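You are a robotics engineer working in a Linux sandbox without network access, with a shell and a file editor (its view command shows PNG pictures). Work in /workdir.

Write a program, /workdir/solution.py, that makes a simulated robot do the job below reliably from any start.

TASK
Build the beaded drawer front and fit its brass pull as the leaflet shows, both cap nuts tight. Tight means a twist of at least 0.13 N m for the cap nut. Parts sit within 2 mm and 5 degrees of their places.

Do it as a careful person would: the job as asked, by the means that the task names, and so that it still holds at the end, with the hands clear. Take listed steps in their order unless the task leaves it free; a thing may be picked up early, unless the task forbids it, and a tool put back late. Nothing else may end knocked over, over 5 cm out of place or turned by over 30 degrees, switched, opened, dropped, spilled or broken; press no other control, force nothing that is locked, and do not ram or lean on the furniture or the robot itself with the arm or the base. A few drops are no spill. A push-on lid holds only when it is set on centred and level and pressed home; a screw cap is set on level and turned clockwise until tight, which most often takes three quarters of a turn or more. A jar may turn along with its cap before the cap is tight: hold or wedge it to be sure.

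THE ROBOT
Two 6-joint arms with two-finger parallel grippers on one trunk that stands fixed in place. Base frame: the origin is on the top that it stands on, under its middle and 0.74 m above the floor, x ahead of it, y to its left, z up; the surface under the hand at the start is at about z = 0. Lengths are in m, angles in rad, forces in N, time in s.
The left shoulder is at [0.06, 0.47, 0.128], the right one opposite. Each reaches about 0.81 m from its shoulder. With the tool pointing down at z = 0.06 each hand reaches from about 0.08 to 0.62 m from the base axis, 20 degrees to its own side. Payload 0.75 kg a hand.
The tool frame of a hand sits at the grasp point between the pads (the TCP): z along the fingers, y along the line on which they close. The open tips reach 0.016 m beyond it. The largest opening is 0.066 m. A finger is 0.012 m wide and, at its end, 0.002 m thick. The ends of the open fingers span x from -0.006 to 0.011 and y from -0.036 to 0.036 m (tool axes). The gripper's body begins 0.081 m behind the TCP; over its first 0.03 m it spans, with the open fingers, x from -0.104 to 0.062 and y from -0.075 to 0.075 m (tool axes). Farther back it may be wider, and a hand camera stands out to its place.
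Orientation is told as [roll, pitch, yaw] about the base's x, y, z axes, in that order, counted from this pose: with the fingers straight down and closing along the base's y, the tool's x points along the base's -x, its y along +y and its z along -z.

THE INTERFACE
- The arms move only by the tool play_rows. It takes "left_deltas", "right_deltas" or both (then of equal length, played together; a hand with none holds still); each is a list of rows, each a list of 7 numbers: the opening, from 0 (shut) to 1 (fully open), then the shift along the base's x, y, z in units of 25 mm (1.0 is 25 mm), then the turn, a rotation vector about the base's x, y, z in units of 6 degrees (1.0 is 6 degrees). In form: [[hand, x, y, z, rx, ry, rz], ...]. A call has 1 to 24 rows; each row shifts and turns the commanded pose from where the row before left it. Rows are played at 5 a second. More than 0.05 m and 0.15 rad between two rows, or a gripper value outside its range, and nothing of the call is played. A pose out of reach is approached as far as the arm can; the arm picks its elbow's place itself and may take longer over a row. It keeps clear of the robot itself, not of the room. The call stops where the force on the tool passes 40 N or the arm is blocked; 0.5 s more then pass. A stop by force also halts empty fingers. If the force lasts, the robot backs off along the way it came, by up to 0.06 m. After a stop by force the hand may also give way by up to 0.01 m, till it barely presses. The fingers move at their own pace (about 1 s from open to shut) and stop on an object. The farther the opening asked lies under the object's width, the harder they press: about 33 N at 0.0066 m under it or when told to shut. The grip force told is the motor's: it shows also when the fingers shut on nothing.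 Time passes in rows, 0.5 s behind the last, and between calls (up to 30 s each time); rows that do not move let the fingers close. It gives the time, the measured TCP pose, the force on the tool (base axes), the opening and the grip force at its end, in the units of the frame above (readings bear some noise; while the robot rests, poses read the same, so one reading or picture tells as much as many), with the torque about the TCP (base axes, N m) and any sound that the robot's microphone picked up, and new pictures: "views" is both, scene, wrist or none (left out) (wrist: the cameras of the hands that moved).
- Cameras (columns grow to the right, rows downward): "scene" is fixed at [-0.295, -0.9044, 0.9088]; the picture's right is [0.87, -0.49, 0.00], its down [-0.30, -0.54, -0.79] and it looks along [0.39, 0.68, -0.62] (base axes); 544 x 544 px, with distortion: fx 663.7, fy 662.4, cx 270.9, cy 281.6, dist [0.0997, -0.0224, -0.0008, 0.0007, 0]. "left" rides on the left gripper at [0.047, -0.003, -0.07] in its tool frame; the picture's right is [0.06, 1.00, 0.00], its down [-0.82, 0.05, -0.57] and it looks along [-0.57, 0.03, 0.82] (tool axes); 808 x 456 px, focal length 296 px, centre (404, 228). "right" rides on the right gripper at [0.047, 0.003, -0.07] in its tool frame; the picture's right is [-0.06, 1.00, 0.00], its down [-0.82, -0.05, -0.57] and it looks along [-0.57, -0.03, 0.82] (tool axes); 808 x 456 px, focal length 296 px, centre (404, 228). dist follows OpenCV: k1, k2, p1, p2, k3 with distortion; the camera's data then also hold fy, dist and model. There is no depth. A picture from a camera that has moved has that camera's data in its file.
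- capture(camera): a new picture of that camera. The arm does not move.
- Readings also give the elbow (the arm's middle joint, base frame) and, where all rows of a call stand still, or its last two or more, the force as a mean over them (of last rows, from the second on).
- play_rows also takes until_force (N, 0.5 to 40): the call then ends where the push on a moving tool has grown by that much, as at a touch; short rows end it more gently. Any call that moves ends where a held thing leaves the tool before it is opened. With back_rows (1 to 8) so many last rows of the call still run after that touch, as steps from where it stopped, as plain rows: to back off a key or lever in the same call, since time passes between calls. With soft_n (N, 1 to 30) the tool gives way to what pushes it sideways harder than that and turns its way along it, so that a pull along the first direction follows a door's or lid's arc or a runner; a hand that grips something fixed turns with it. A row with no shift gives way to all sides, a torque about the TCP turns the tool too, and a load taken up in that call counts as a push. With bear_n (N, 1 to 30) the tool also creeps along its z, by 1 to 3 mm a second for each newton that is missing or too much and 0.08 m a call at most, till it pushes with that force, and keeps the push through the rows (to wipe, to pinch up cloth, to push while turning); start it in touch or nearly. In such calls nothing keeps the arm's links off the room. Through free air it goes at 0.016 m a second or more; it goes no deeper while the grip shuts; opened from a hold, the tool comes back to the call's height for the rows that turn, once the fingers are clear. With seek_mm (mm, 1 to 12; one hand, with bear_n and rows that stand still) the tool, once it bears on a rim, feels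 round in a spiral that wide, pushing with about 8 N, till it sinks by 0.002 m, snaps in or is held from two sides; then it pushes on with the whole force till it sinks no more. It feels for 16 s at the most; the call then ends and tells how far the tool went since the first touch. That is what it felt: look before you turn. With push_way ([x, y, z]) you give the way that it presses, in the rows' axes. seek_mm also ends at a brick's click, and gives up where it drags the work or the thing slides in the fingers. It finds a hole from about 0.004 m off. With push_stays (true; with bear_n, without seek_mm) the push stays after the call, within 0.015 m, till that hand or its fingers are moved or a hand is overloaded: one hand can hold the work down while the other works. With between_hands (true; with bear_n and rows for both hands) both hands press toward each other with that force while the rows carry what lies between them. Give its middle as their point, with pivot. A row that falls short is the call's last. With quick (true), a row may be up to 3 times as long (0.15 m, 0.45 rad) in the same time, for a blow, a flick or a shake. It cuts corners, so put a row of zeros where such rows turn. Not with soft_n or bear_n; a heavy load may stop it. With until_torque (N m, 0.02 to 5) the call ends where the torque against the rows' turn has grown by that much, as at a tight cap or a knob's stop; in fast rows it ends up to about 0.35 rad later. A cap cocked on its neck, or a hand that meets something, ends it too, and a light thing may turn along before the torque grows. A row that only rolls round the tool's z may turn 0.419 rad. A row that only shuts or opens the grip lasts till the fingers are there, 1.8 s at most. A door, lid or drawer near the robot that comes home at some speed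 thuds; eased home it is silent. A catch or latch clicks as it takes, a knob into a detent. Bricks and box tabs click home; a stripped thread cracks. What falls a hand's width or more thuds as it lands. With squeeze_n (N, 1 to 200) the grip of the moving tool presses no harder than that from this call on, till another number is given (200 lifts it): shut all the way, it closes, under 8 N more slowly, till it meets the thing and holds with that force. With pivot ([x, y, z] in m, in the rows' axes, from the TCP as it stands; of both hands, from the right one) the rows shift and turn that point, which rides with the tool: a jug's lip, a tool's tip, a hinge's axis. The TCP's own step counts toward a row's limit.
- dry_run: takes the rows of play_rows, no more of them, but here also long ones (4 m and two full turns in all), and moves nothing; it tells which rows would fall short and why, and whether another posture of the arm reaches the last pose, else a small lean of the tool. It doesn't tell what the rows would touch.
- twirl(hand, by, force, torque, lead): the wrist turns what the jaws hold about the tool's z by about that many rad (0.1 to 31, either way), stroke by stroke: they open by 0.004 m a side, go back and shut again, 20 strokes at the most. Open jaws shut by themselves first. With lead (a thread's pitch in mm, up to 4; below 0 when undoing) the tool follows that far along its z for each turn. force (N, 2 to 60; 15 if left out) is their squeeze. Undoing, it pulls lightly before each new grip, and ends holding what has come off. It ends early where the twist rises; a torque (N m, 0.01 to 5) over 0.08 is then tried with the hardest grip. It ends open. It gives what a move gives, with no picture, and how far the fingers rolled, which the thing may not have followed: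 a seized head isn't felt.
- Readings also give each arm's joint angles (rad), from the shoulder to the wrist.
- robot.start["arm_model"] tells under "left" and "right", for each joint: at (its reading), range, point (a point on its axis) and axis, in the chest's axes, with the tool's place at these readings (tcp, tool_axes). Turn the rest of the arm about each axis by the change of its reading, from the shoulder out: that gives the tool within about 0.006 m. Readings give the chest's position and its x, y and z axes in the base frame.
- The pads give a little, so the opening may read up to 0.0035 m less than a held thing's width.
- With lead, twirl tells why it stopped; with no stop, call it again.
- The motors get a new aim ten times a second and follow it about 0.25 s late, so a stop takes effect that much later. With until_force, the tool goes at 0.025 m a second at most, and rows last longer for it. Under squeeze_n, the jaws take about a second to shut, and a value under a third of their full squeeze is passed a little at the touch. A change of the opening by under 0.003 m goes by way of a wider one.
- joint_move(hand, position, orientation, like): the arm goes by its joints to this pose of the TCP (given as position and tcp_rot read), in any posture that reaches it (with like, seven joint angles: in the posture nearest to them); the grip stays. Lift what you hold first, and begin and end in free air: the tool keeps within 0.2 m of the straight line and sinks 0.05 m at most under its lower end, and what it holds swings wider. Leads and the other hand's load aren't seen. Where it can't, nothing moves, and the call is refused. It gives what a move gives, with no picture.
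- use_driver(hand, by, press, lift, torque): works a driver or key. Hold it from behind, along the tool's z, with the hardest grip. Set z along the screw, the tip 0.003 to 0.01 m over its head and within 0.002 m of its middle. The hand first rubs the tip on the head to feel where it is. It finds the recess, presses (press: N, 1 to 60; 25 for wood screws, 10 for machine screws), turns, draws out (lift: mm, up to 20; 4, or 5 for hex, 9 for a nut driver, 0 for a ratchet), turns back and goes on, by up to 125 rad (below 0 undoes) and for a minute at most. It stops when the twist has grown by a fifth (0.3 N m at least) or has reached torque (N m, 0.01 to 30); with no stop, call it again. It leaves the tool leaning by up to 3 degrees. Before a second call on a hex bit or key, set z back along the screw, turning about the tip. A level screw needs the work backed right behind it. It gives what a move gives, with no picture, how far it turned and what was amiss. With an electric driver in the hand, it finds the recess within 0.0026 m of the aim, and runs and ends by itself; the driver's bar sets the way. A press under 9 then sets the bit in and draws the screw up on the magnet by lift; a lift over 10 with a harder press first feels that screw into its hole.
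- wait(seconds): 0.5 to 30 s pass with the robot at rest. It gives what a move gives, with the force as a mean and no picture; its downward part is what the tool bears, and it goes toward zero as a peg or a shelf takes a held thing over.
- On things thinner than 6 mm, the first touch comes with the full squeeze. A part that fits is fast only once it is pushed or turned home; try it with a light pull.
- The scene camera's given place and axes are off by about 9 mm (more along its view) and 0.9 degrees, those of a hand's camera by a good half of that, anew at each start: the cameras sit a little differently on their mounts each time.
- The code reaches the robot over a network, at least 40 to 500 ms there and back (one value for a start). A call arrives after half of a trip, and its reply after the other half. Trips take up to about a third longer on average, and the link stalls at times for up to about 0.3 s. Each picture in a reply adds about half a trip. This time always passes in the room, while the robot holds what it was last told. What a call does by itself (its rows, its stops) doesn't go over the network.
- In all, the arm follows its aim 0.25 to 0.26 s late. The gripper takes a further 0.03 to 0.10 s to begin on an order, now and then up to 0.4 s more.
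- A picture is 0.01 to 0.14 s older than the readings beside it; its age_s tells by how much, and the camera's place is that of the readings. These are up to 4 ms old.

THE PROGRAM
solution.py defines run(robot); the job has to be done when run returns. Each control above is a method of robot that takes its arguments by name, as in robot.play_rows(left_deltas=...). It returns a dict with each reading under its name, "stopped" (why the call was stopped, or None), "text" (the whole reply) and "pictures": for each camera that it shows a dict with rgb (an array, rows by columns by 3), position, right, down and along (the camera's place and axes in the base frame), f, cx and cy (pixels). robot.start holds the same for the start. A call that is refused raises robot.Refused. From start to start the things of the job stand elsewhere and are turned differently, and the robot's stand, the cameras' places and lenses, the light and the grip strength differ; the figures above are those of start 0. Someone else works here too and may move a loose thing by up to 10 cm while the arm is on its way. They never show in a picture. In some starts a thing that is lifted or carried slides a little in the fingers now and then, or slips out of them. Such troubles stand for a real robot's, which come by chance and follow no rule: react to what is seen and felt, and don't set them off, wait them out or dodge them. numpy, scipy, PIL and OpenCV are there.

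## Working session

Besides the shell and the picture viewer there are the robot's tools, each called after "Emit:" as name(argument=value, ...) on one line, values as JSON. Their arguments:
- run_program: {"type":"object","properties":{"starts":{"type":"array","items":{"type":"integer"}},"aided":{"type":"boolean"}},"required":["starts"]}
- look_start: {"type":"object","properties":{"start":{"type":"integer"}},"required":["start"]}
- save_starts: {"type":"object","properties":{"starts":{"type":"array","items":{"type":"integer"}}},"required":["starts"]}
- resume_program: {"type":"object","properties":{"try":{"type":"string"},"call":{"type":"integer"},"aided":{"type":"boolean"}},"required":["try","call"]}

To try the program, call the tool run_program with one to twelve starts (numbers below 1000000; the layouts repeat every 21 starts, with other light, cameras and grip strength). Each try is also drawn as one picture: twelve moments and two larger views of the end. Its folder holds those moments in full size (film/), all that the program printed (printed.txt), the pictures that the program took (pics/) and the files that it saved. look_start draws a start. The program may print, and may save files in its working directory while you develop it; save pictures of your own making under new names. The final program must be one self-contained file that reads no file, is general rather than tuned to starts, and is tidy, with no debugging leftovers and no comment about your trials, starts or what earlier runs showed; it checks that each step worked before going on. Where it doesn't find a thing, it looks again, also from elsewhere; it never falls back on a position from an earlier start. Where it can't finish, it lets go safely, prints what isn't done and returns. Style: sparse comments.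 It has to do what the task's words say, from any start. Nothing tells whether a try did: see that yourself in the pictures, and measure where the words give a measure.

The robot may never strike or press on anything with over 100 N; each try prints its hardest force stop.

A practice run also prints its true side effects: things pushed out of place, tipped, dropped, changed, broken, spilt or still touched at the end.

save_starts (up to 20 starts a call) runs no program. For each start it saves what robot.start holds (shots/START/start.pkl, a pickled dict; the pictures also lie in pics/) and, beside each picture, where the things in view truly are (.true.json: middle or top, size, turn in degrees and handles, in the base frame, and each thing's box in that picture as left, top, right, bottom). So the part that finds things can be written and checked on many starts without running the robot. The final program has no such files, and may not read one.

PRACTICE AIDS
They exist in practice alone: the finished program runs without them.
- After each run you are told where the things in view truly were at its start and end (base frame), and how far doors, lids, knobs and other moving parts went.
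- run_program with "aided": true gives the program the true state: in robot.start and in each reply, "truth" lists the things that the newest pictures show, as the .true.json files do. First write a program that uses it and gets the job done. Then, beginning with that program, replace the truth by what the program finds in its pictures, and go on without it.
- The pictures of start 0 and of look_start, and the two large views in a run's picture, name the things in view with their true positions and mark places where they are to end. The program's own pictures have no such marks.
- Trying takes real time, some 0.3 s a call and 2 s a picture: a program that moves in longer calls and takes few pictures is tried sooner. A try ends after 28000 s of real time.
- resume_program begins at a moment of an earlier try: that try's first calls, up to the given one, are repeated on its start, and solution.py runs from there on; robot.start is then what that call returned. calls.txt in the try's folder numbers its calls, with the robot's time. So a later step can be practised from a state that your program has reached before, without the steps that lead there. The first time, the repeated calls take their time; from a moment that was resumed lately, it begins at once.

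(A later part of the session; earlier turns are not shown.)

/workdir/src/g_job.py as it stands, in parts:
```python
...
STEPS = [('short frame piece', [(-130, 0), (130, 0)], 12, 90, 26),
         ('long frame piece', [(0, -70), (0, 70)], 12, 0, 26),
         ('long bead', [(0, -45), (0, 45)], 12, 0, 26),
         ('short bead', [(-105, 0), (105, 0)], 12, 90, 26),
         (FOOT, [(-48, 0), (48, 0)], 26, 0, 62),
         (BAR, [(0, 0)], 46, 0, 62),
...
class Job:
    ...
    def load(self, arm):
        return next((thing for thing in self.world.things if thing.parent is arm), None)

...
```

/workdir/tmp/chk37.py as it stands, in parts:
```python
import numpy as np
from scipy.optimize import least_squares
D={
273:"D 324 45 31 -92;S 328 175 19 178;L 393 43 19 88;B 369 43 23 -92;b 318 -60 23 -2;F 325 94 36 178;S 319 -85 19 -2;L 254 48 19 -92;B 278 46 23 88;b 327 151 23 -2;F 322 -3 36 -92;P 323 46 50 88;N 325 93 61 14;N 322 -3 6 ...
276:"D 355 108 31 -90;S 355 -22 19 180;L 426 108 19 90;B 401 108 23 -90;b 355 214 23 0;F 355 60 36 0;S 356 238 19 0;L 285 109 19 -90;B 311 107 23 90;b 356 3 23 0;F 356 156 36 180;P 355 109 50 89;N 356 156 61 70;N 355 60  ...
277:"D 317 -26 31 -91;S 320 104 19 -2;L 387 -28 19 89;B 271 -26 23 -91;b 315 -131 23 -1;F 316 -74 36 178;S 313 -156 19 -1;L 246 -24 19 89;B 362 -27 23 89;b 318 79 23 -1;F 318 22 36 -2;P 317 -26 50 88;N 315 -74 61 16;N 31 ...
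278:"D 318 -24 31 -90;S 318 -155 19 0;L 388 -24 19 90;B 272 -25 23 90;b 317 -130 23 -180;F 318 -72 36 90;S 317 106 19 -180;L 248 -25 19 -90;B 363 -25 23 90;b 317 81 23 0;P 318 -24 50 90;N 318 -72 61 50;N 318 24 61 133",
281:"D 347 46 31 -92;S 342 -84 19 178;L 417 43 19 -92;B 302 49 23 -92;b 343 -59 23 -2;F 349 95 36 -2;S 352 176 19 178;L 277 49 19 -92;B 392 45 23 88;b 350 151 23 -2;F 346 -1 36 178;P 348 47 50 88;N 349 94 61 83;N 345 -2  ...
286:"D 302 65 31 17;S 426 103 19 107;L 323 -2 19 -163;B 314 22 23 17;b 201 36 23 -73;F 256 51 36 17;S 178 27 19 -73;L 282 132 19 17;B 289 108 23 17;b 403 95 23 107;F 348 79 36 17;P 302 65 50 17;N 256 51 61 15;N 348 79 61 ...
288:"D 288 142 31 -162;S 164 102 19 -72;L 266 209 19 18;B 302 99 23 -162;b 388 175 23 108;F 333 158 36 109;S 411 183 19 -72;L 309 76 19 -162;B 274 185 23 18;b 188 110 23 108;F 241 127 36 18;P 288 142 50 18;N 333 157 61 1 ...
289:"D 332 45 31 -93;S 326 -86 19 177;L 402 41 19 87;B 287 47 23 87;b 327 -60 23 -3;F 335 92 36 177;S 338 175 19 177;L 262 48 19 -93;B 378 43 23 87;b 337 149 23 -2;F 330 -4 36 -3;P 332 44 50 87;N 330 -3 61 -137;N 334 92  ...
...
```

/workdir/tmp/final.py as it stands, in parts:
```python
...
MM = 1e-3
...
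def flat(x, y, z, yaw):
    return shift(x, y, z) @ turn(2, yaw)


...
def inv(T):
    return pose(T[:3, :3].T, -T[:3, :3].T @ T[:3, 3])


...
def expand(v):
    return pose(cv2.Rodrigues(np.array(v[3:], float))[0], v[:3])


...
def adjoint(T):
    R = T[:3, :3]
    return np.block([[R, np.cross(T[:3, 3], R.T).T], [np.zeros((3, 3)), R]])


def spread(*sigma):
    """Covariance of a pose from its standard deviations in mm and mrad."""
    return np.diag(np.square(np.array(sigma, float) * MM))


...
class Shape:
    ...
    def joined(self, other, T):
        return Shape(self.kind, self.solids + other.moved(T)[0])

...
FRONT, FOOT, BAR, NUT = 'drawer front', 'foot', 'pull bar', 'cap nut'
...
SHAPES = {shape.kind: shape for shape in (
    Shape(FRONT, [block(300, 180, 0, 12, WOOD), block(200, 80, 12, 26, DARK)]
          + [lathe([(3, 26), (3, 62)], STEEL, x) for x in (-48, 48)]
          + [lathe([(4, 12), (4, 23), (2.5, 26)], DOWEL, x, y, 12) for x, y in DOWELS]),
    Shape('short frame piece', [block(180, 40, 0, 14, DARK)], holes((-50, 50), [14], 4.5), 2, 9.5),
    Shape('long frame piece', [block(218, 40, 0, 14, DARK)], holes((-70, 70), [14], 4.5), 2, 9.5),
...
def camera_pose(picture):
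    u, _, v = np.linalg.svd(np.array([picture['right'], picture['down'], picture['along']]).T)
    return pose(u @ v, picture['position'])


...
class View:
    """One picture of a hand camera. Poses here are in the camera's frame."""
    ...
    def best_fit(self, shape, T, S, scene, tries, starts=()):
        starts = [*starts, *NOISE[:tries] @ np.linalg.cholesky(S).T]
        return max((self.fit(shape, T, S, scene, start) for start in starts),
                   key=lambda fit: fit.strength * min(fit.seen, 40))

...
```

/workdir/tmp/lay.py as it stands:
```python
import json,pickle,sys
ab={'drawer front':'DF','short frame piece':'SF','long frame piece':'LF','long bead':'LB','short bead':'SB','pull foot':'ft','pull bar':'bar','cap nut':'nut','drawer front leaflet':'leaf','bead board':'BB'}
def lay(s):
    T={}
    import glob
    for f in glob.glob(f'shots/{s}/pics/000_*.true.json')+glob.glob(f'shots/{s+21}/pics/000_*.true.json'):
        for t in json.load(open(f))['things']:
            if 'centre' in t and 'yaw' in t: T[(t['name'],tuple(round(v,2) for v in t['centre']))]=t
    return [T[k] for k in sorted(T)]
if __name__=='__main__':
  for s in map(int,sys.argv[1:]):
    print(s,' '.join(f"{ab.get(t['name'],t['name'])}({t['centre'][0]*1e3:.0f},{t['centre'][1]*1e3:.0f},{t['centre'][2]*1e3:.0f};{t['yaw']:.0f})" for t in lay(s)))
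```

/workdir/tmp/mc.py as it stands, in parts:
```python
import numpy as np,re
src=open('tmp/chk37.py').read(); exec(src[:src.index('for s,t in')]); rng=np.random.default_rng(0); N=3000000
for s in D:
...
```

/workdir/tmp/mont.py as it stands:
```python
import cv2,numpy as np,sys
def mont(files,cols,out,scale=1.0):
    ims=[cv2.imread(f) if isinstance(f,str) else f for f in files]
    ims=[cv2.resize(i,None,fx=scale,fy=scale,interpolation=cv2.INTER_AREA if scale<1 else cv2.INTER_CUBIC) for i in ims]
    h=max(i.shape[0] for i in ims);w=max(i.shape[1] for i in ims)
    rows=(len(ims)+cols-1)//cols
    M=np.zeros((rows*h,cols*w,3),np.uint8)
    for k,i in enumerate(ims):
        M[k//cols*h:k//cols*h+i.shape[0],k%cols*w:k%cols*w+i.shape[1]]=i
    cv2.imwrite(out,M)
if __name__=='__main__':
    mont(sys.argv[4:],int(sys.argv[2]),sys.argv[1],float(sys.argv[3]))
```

View /workdir/runs/042_start335/film.png

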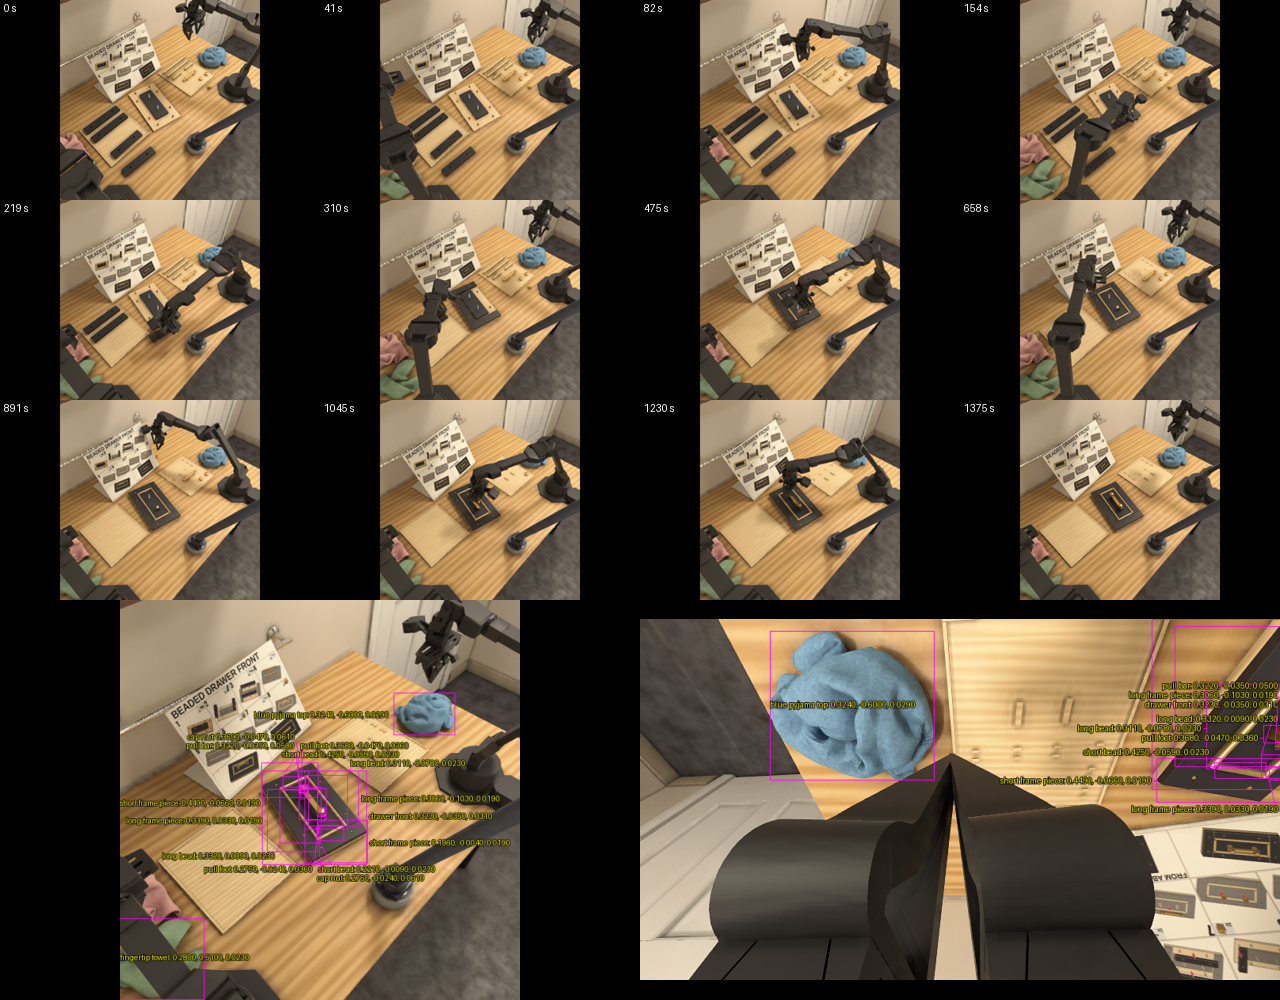

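```bash
cd /workdir && python - <<'E'
src=open('tmp/chk37.py').read()
head='''import numpy as np
from scipy.optimize import least_squares
D={
304:"D 279 96 31 -92;S 273 -35 19 -2;L 349 93 19 -92;B 234 98 23 -92;b 282 201 23 178;F 281 143 36 178;S 284 226 19 -2;L 208 99 19 -92;B 324 93 23 88;b 275 -10 23 -2;F 277 48 36 178;P 278 96 50 87;N 277 48 61 142;N 281 144 61 -140",
305:"D 306 19 31 2;S 437 24 19 92;L 309 -51 19 -178;B 309 -26 23 2;b 202 16 23 -88;F 354 21 36 92;S 177 14 19 -88;L 304 89 19 -178;B 306 64 23 2;b 412 24 23 92;F 259 18 36 -177;P 306 19 50 2;N 258 17 61 66;N 354 21 61 -71",
306:"D 337 113 31 -93;S 343 244 19 177;L 406 110 19 87;B 382 113 23 -93;b 332 9 23 -3;F 339 162 36 87;S 330 -16 19 177;L 267 117 19 -93;B 291 117 23 87;b 341 219 23 -3;F 335 66 36 177;P 337 113 50 87;N 339 161 61 -17;N 335 66 61 19",
307:"D 304 58 31 18;S 428 97 19 108;L 325 -9 19 -162;B 291 101 23 -162;b 204 26 23 -72;F 258 43 36 17;S 180 18 19 -72;L 282 124 19 18;B 317 15 23 18;b 404 90 23 108;F 350 73 36 18;P 304 58 50 18;N 258 43 61 66;N 349 72 61 -135",
335:"D 323 -35 31 -14;S 196 -4 19 -104;L 306 -103 19 166;B 311 -78 23 -14;b 425 -59 23 76;F 368 -47 36 76;S 449 -66 19 76;L 339 33 19 -14;B 332 9 23 -14;b 221 -9 23 -104;F 275 -24 36 -104;P 322 -35 50 -14;N 276 -24 61 87;N 369 -47 61 49",
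356:"D 326 -33 31 -12;S 198 -6 19 -102;L 311 -101 19 168;B 316 -77 23 -12;b 428 -56 23 78;F 373 -43 36 78;S 453 -60 19 78;L 340 35 19 -12;B 336 11 23 -12;b 222 -12 23 -102;F 279 -23 36 -103;P 325 -33 50 -12;N 279 -23 61 75;N 372 -43 61 49"}
'''
open('tmp/chk42.py','w').write(head+src[src.index('G=dict'):])
E
python tmp/chk42.py; head -c 900 runs/042_start335/calls.txt; echo; ls runs/042_start335/pics | tail -5; grep -nE 'note\(|checkpoint\(|truth|open\(|start [0-9]' solution.py | head; grep -n '#' solution.py | head -30
```

```text
304 13 parts; worst 1.2 mm (b), as rounded 1.8; worst turn 0.6 deg; z 0
305 13 parts; worst 1.3 mm (B), as rounded 1.7; worst turn 0.8 deg; z 0
306 13 parts; worst 1.8 mm (B), as rounded 2.4; worst turn 0.2 deg; z 0
307 13 parts; worst 1.1 mm (B), as rounded 1.2; worst turn 0.7 deg; z 0
335 13 parts; worst 1.3 mm (B), as rounded 1.9; worst turn 0.2 deg; z 0
356 13 parts; worst 1.2 mm (b), as rounded 1.5; worst turn 1.0 deg; z 0
1 2.5 s joint_move
2 3.8 s joint_move
3 5.4 s play_rows
4 9.4 s play_rows
5 11.9 s play_rows
6 14.2 s play_rows
7 19.8 s play_rows
8 20.6 s play_rows
9 26.2 s play_rows
10 29.8 s play_rows
11 35.0 s play_rows
12 37.3 s play_rows
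13 40.6 s play_rows
14 43.1 s play_rows
15 50.4 s play_rows
16 52.1 s play_rows
17 56.0 s play_rows
18 58.5 s play_rows
19 61.0 s play_rows
20 66.6 s play_rows
21 67.4 s play_rows
22 73.0 s play_rows
23 76.5 s play_rows
24 81.7 s play_rows
25 84.0 s play_rows
26 87.3 s play_rows
27 89.8 s play_rows
28 121.8 s play_rows
29 127.3 s play_rows
30 129.7 s play_rows
31 131.4 s play_rows
32 132.4 s play_rows
33 133.4 s play_rows
34 134.4 s play_rows
35 135.9 s play_rows
36 137.4 s play_rows
37 138.8 s play_rows
38 142.2 s play_rows
39 145.0 s play_rows
40 146.4 s play_rows
41 147.6 s play_rows
42 148.6 s play_rows
43 149.6 s play_rows
44 150.6 s play_rows
45 152.4 s pla
744_right.png
746_right.json
746_right.png
749_right.json
749_right.png
19:# ---------------------------------------------------------------- geometry
94:# ---------------------------------------------------------------- shapes
218:# ---------------------------------------------------------------- what is known
398:# ---------------------------------------------------------------- fitting outlines to a picture
403:# bands of a bead's section that are flat at its base and curved at its top: the way they face,
404:# their points in mm from the middle, and the least change of lightness across them if curved
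532:        # seen at a slant, the side of a dark piece mirrors the wood: the colour changes at its top, not at its foot
537:        # where a finger's wedge ends behind, the real finger goes on
665:            # the last unknown is how far blur and glare make the outline swell
689:# ---------------------------------------------------------------- finding and following things
1079:            # it is rolled so far that its other pair of sides is the one to grip
1101:# ---------------------------------------------------------------- moving the arms
1265:# ---------------------------------------------------------------- choosing grasps and ways
1437:            # a nut is turned about the tool's axis, and its first stroke has to be a long one
1480:            # a part that has swung far in the fingers is set down askew, and the table levels it
1493:# ---------------------------------------------------------------- the job
1495:# the leaflet's steps: part, its places on the drawer front (x, y in mm), its height there,
1496:# its turn in degrees, and the height at which it first meets its dowels, groove or stud
1510:# the pads creep, so a wrist that has come to rest reads only about half of the twist that it gave
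1512:# a picture that makes no sense shows as an error in the sums
1577:    # ------------------------------------------------------------ looking for things
1656:    # ------------------------------------------------------------ taking and letting go
1784:    # ------------------------------------------------------------ setting down
1874:        # the camera sees a held part from behind, which makes a square far end seem a little too far
1911:    # ------------------------------------------------------------ screwing down
2012:    # ------------------------------------------------------------ the steps
```

View /workdir/runs/042_start356/film.png

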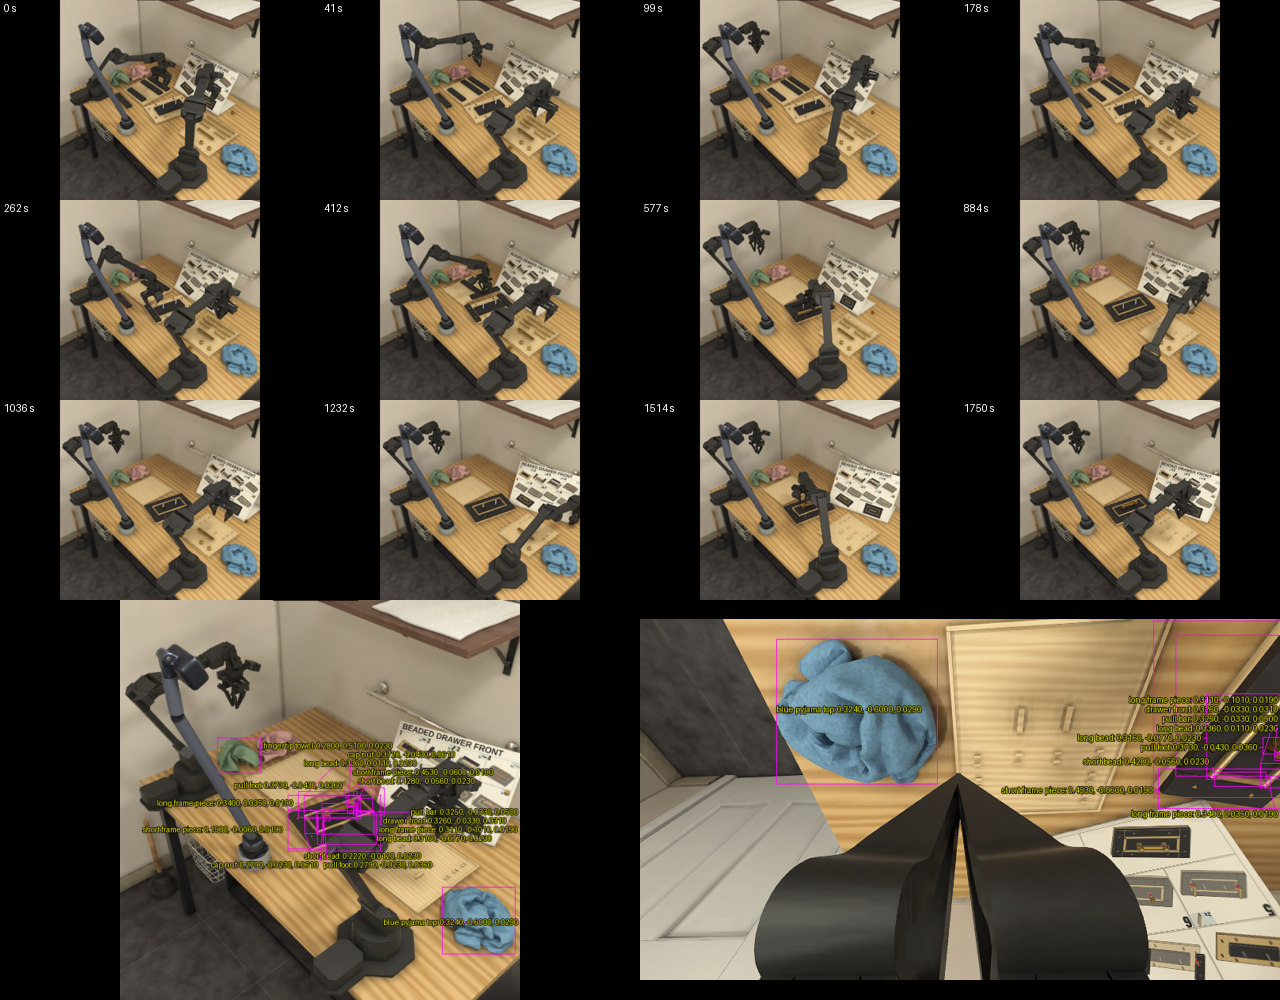

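View /workdir/runs/042_start305/film.png

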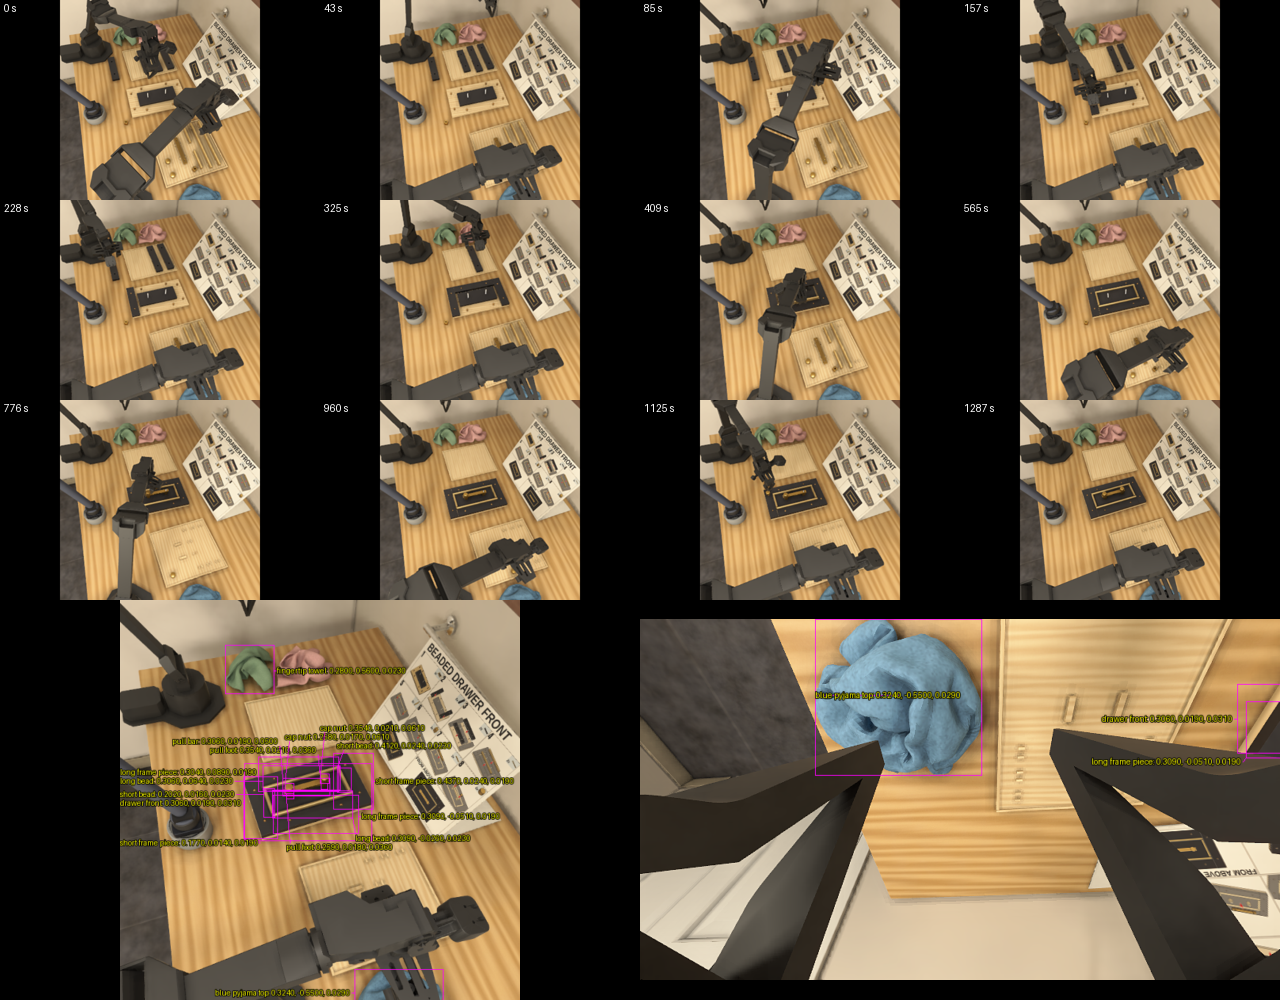

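```bash
cd /workdir && ls -t tmp/*.py | head -12; ls runs/042_start306/pics | grep png | tail -30 | tr '\n' ' '; sed -n 150,217p solution.py; sed -n 1493,1514p solution.py
```

```text
tmp/chk42.py
tmp/final.py
tmp/f9.py
tmp/m40.py
tmp/mm.py
tmp/f8.py
tmp/f7.py
tmp/f6.py
tmp/f5.py
tmp/f4.py
tmp/f3.py
tmp/f2.py
467_left.png 473_left.png 477_left.png 482_left.png 489_left.png 493_right.png 494_right.png 501_right.png 502_right.png 511_right.png 516_left.png 517_left.png 524_left.png 525_left.png 526_left.png 531_left.png 534_left.png 540_left.png 547_left.png 553_left.png 558_left.png 565_left.png 573_left.png 582_left.png 588_left.png 596_left.png 598_left.png 599_left.png 601_left.png 604_left.png 

class Shape:
    """Solids, and rings round the mouths of holes; the origin is the bottom's middle.

    turns: in how many ways it looks the same from above; depth: how far under its top it is gripped;
    upright: where the standing part's frame lies in that of a toppled one.
    """

    def __init__(self, kind, solids, rings=(), turns=2, depth=0.0):
        self.kind, self.solids, self.rings, self.depth = kind, list(solids), list(rings), depth * MM
        self.turns = turn(2, np.arange(turns) * 2 * np.pi / turns)
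        points = np.vstack([s.points for s in self.solids])
        self.size = np.ptp(points, axis=0)
        self.corners = np.array(list(itertools.product(*zip(points.min(0), points.max(0)))))
        self.upright, self.fall_axis = np.eye(4), None

    def moved(self, T):
        return [Solid(apply(T, s.points), s.stuff) for s in self.solids], [apply(T, r) for r in self.rings]

    def joined(self, other, T):
        return Shape(self.kind, self.solids + other.moved(T)[0])

    def rolled(self, axis, degrees):
        """The pose in which it rests on the origin when it is turned over by so much."""
        T = turn(axis, np.radians(degrees)) @ shift(z=-self.size[2] / 2)
        return shift(z=-min(apply(T, s.points)[:, 2].min() for s in self.solids)) @ T

    def toppled(self, axis, degrees, turns, depth):
        shape = Shape(self.kind, *self.moved(self.rolled(axis, degrees)), turns, depth)
        shape.upright, shape.fall_axis = self.rolled(axis, degrees), axis
        return shape


def holes(places, heights, radius):
    angles = np.arange(17) * np.pi / 8
    circle = 1.02 * radius * np.c_[np.cos(angles), np.sin(angles), 0 * angles]
    return [(circle + (x, 0, z)) * MM for x in places for z in heights]


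def finger_shape(width):
    wedge = [(x, y, 16) for x in (-2.5, 7.7) for y in (0.1, 0.9)]
    wedge += [(x, y, -55) for x in (-28.4, 21.6) for y in (7.5, 33.4)]
    knuckle = [(25.5 + 8 * np.cos(a), y, -56 + 8 * np.sin(a))
               for a in np.arange(10) * np.pi / 5 for y in (7.5, 26)]
    return Shape('fingers', (Solid((np.array(points) * MM + (0, width / 2, 0)) * (1, side, 1), stuff)
                             for points, stuff in ((wedge, FINGER), (knuckle, KNUCKLE)) for side in (-1, 1)))


DOWELS = [(a * x, b * y) for x, y in ((70, 70), (130, 50)) for a in (-1, 1) for b in (-1, 1)]
FRONT, FOOT, BAR, NUT = 'drawer front', 'foot', 'pull bar', 'cap nut'
FRAMES = 'short frame piece', 'long frame piece'
SHAPES = {shape.kind: shape for shape in (
    Shape(FRONT, [block(300, 180, 0, 12, WOOD), block(200, 80, 12, 26, DARK)]
          + [lathe([(3, 26), (3, 62)], STEEL, x) for x in (-48, 48)]
          + [lathe([(4, 12), (4, 23), (2.5, 26)], DOWEL, x, y, 12) for x, y in DOWELS]),
    Shape('short frame piece', [block(180, 40, 0, 14, DARK)], holes((-50, 50), [14], 4.5), 2, 9.5),
    Shape('long frame piece', [block(218, 40, 0, 14, DARK)], holes((-70, 70), [14], 4.5), 2, 9.5),
    Shape('long bead', [moulding(218)], (), 2, 9.5),
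    Shape('short bead', [moulding(79)], (), 2, 9.5),
    Shape(FOOT, [block(16, 16, 0, 20, BRASS)], holes([0], (0, 20), 3.7), 4, 12),
    Shape(BAR, [block(124, 16, 0, 8, BRASS)], holes((-48, 48), (0, 8), 3.8), 2, 6.5),
    Shape(NUT, [lathe([(10.5, 0), (10.5, 12.7), (5, 14.3)], BRASS, sides=24)], holes([0], [0], 3.4), 12, 9.5))}
TOPPLED = [SHAPES[kind].toppled(*way) for kind, *way in (
    ('long bead', 0, 90, 1, 8), ('long bead', 0, 180, 2, 9.5), ('short bead', 0, 90, 1, 8),
    ('short bead', 0, 180, 2, 9.5), (FOOT, 1, 90, 2, 10), (BAR, 0, 90, 2, 8),
    (NUT, 1, 90, 1, 13), (NUT, 1, 180, 12, 8))]

# ---------------------------------------------------------------- the job

# the leaflet's steps: part, its places on the drawer front (x, y in mm), its height there,
# its turn in degrees, and the height at which it first meets its dowels, groove or stud
STEPS = [('short frame piece', [(-130, 0), (130, 0)], 12, 90, 26),
         ('long frame piece', [(0, -70), (0, 70)], 12, 0, 26),
         ('long bead', [(0, -45), (0, 45)], 12, 0, 26),
         ('short bead', [(-105, 0), (105, 0)], 12, 90, 26),
         (FOOT, [(-48, 0), (48, 0)], 26, 0, 62),
         (BAR, [(0, 0)], 46, 0, 62),
         (NUT, [(-48, 0), (48, 0)], 54, 0, 62)]
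SURVEY = np.array([(-15, 0.2, 0.27, 0, 0), (-72, 0.2, 0.27, 0, 0), (-78, 0.34, 0.28, 0, 0), (-72, 0.47, 0.27, 12, 0),
                   (-55, 0.5, 0.22, 10, 75), (-55, 0.5, 0.22, 10, -75), (-48, 0.47, 0.27, 12, 0),
                   (-45, 0.34, 0.28, 0, 0), (-20, 0.47, 0.27, 12, 0), (-10, 0.34, 0.28, 0, 0)])
PARKED = (0, 0.22, 0.26)
MEETING = shift(0.27, 0, 0.13)
STUD, SEAT, THREAD, LEAD, STROKE = 48 * MM, 54 * MM, 6 * MM, 1 * MM, 2.7
# the pads creep, so a wrist that has come to rest reads only about half of the twist that it gave
TIGHT, RESTING = 0.13, 0.5
# a picture that makes no sense shows as an error in the sums
MISHAPS = Trouble, ValueError, IndexError, cv2.error
```

```bash
cd /workdir && cat tmp/m40.py; echo ------; cat tmp/mm.py
```

```text
exec(open('/workdir/dev/off.py').read())
from PIL import Image
END={298:(321,-26,-90),296:(333,146,-89),299:(326,1,-89.5)}
parts=[(SHAPES[k],flat(x*MM,y*MM,z*MM,np.radians(yaw))) for k,pl,z,yaw,_ in STEPS for x,y in pl]
def build(ps):
    s=SHAPES[FRONT]
    for p in ps: s=s.joined(*p)
    return s
full=build(parts)
for S in map(int,sys.argv[1:]):
    x,y,yaw=END[S]; fs=sorted(glob.glob('runs/040_start%d/pics/*.png'%S),key=lambda p:int(p.split('/')[-1].split('_')[0]))[-int(9):]
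    res={k:[] for k in range(8)}
    for f in fs:
        p=json.load(open(f[:-4]+'.json')); p['rgb']=np.array(Image.open(f).convert('RGB')); v=View(p); v.pose=camera_pose(p)
        dark=cv2.morphologyEx(np.uint8(v.features[...,1]<-99),cv2.MORPH_OPEN,np.ones((3,3)))
        T=inv(v.pose)@flat(x*MM,y*MM,0,np.radians(yaw)); A=adjoint(inv(T))
        fit=v.best_fit(full,T,A@spread(8,8,8,50,50,50)@A.T+spread(2,2,1,5,5,10),[],30)
        if fit.support<.5 or fit.seen<80: continue
        T=T@expand(fit.step); fit=v.best_fit(full,T,spread(1,1,1,5,5,5),[],3); T=T@expand(fit.step)
        for k in (6,7):
            sh,U=parts[k]; rest=build([q for j,q in enumerate(parts) if j!=k])
            g=v.best_fit(sh,T@U,spread(2,.6,.2,20,2,6),[(rest,T)],5)
            if g.good and g.support>.7:
                sd=1e3/np.sqrt(g.information[0,0]+1); res[k].append((g.step[0]*1e3,g.step[1]*1e3,sd))
    for k in (6,7): print(S,'bead at x=%d'%(parts[k][1][0,3]*1e3),np.array(res[k]).round(1).tolist())
------
import sys,glob,cv2
sys.path.insert(0,'/workdir/tmp')
from mont import mont
run,a,b,cols,sc,out=sys.argv[1],int(sys.argv[2]),int(sys.argv[3]),int(sys.argv[4]),float(sys.argv[5]),sys.argv[6]
fs=sorted(glob.glob('/workdir/runs/%s/pics/*.png'%run),key=lambda p:int(p.split('/')[-1].split('_')[0]))
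ims=[]
for f in fs:
    n=int(f.split('/')[-1].split('_')[0])
    if a<=n<=b:
        i=cv2.imread(f); cv2.putText(i,f.split('/')[-1][:-4],(10,440),0,1.3,(0,255,0),3); ims.append(i)
mont(ims,cols,out,sc); print(len(ims))
```

```bash
cd /workdir && cat > tmp/m42.py <<'E'
exec(open('/workdir/dev/off.py').read())
from PIL import Image
END={306:(337,113.4,-92.9)}
parts=[(SHAPES[k],flat(x*MM,y*MM,z*MM,np.radians(yaw))) for k,pl,z,yaw,_ in STEPS for x,y in pl]
def build(ps):
    s=SHAPES[FRONT]
    for p in ps: s=s.joined(*p)
    return s
S=306; x,y,yaw=END[S]
fs=sorted(glob.glob('runs/042_start%d/pics/*.png'%S),key=lambda p:int(p.split('/')[-1].split('_')[0]))[-22:]
full=build(parts[:11]); res={k:[] for k in (4,5)}
for f in fs:
    p=json.load(open(f[:-4]+'.json')); p['rgb']=np.array(Image.open(f).convert('RGB')); v=View(p); v.pose=camera_pose(p)
    T=inv(v.pose)@flat(x*MM,y*MM,0,np.radians(yaw)); A=adjoint(inv(T))
    fit=v.best_fit(full,T,A@spread(8,8,8,50,50,50)@A.T+spread(2,2,1,5,5,10),[],30)
    if fit.support<.5 or fit.seen<80: continue
    T=T@expand(fit.step); fit=v.best_fit(full,T,spread(1,1,1,5,5,5),[],3); T=T@expand(fit.step)
    for k in (4,5):
        sh,U=parts[k]; rest=build([q for j,q in enumerate(parts[:11]) if j!=k])
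        g=v.best_fit(sh,T@U,spread(2,.6,.2,20,2,6),[(rest,T)],5)
        if g.good and g.support>.7:
            res[k].append((int(f.split('/')[-1].split('_')[0]),g.step[0]*1e3,g.step[1]*1e3,1e3/np.sqrt(g.information[0,0]+1)))
for k in res: print('bead at y=%d'%(parts[k][1][1,3]*1e3),np.array(res[k]).round(1).tolist())
E
timeout 120 python tmp/m42.py; python tmp/mm.py 042_start306 596 604 2 0.9 tmp/e306.png
```

```text
bead at y=-45 [[502.0, 1.9, 0.1, 0.1], [511.0, 0.1, -0.1, 0.1], [516.0, -0.9, 0.1, 0.2], [517.0, -1.0, 0.1, 0.1], [534.0, -0.4, -0.3, 0.5], [540.0, 0.2, -0.2, 0.5], [547.0, 0.2, -0.1, 0.5], [553.0, 0.3, -0.4, 0.6], [558.0, -1.1, -0.5, 0.1], [565.0, -1.2, -0.6, 0.1], [573.0, -1.1, -0.5, 0.1], [582.0, -1.4, -0.7, 0.1], [588.0, -1.4, -0.5, 0.1], [596.0, -0.2, -0.3, 0.5], [598.0, -0.6, -0.2, 0.4], [599.0, -0.6, -0.2, 0.4], [601.0, -0.4, -0.2, 0.4]]
bead at y=45 [[524.0, -0.2, -0.0, 0.1], [525.0, -0.1, -0.1, 0.1], [526.0, -0.2, -0.2, 0.1], [531.0, -0.7, 0.0, 0.2], [596.0, -1.3, -0.0, 0.5], [601.0, -0.6, 0.0, 0.2], [604.0, -0.3, 0.2, 0.4]]
5
```

View /workdir/tmp/e306.png

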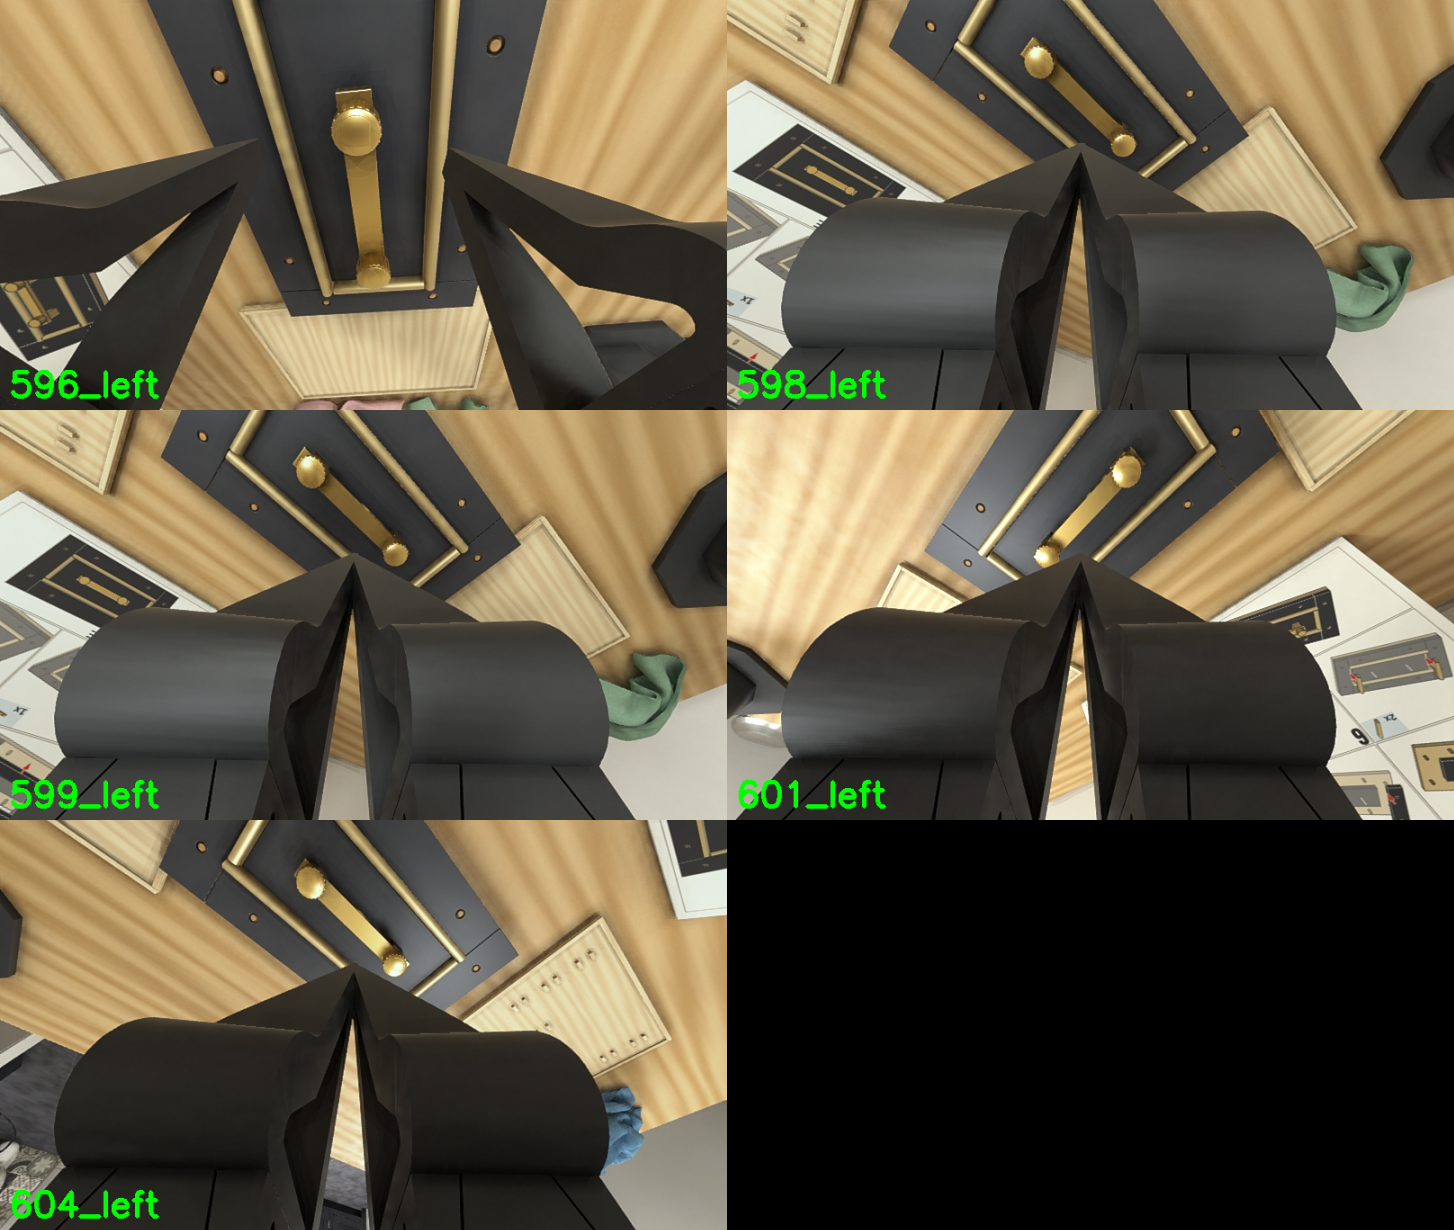

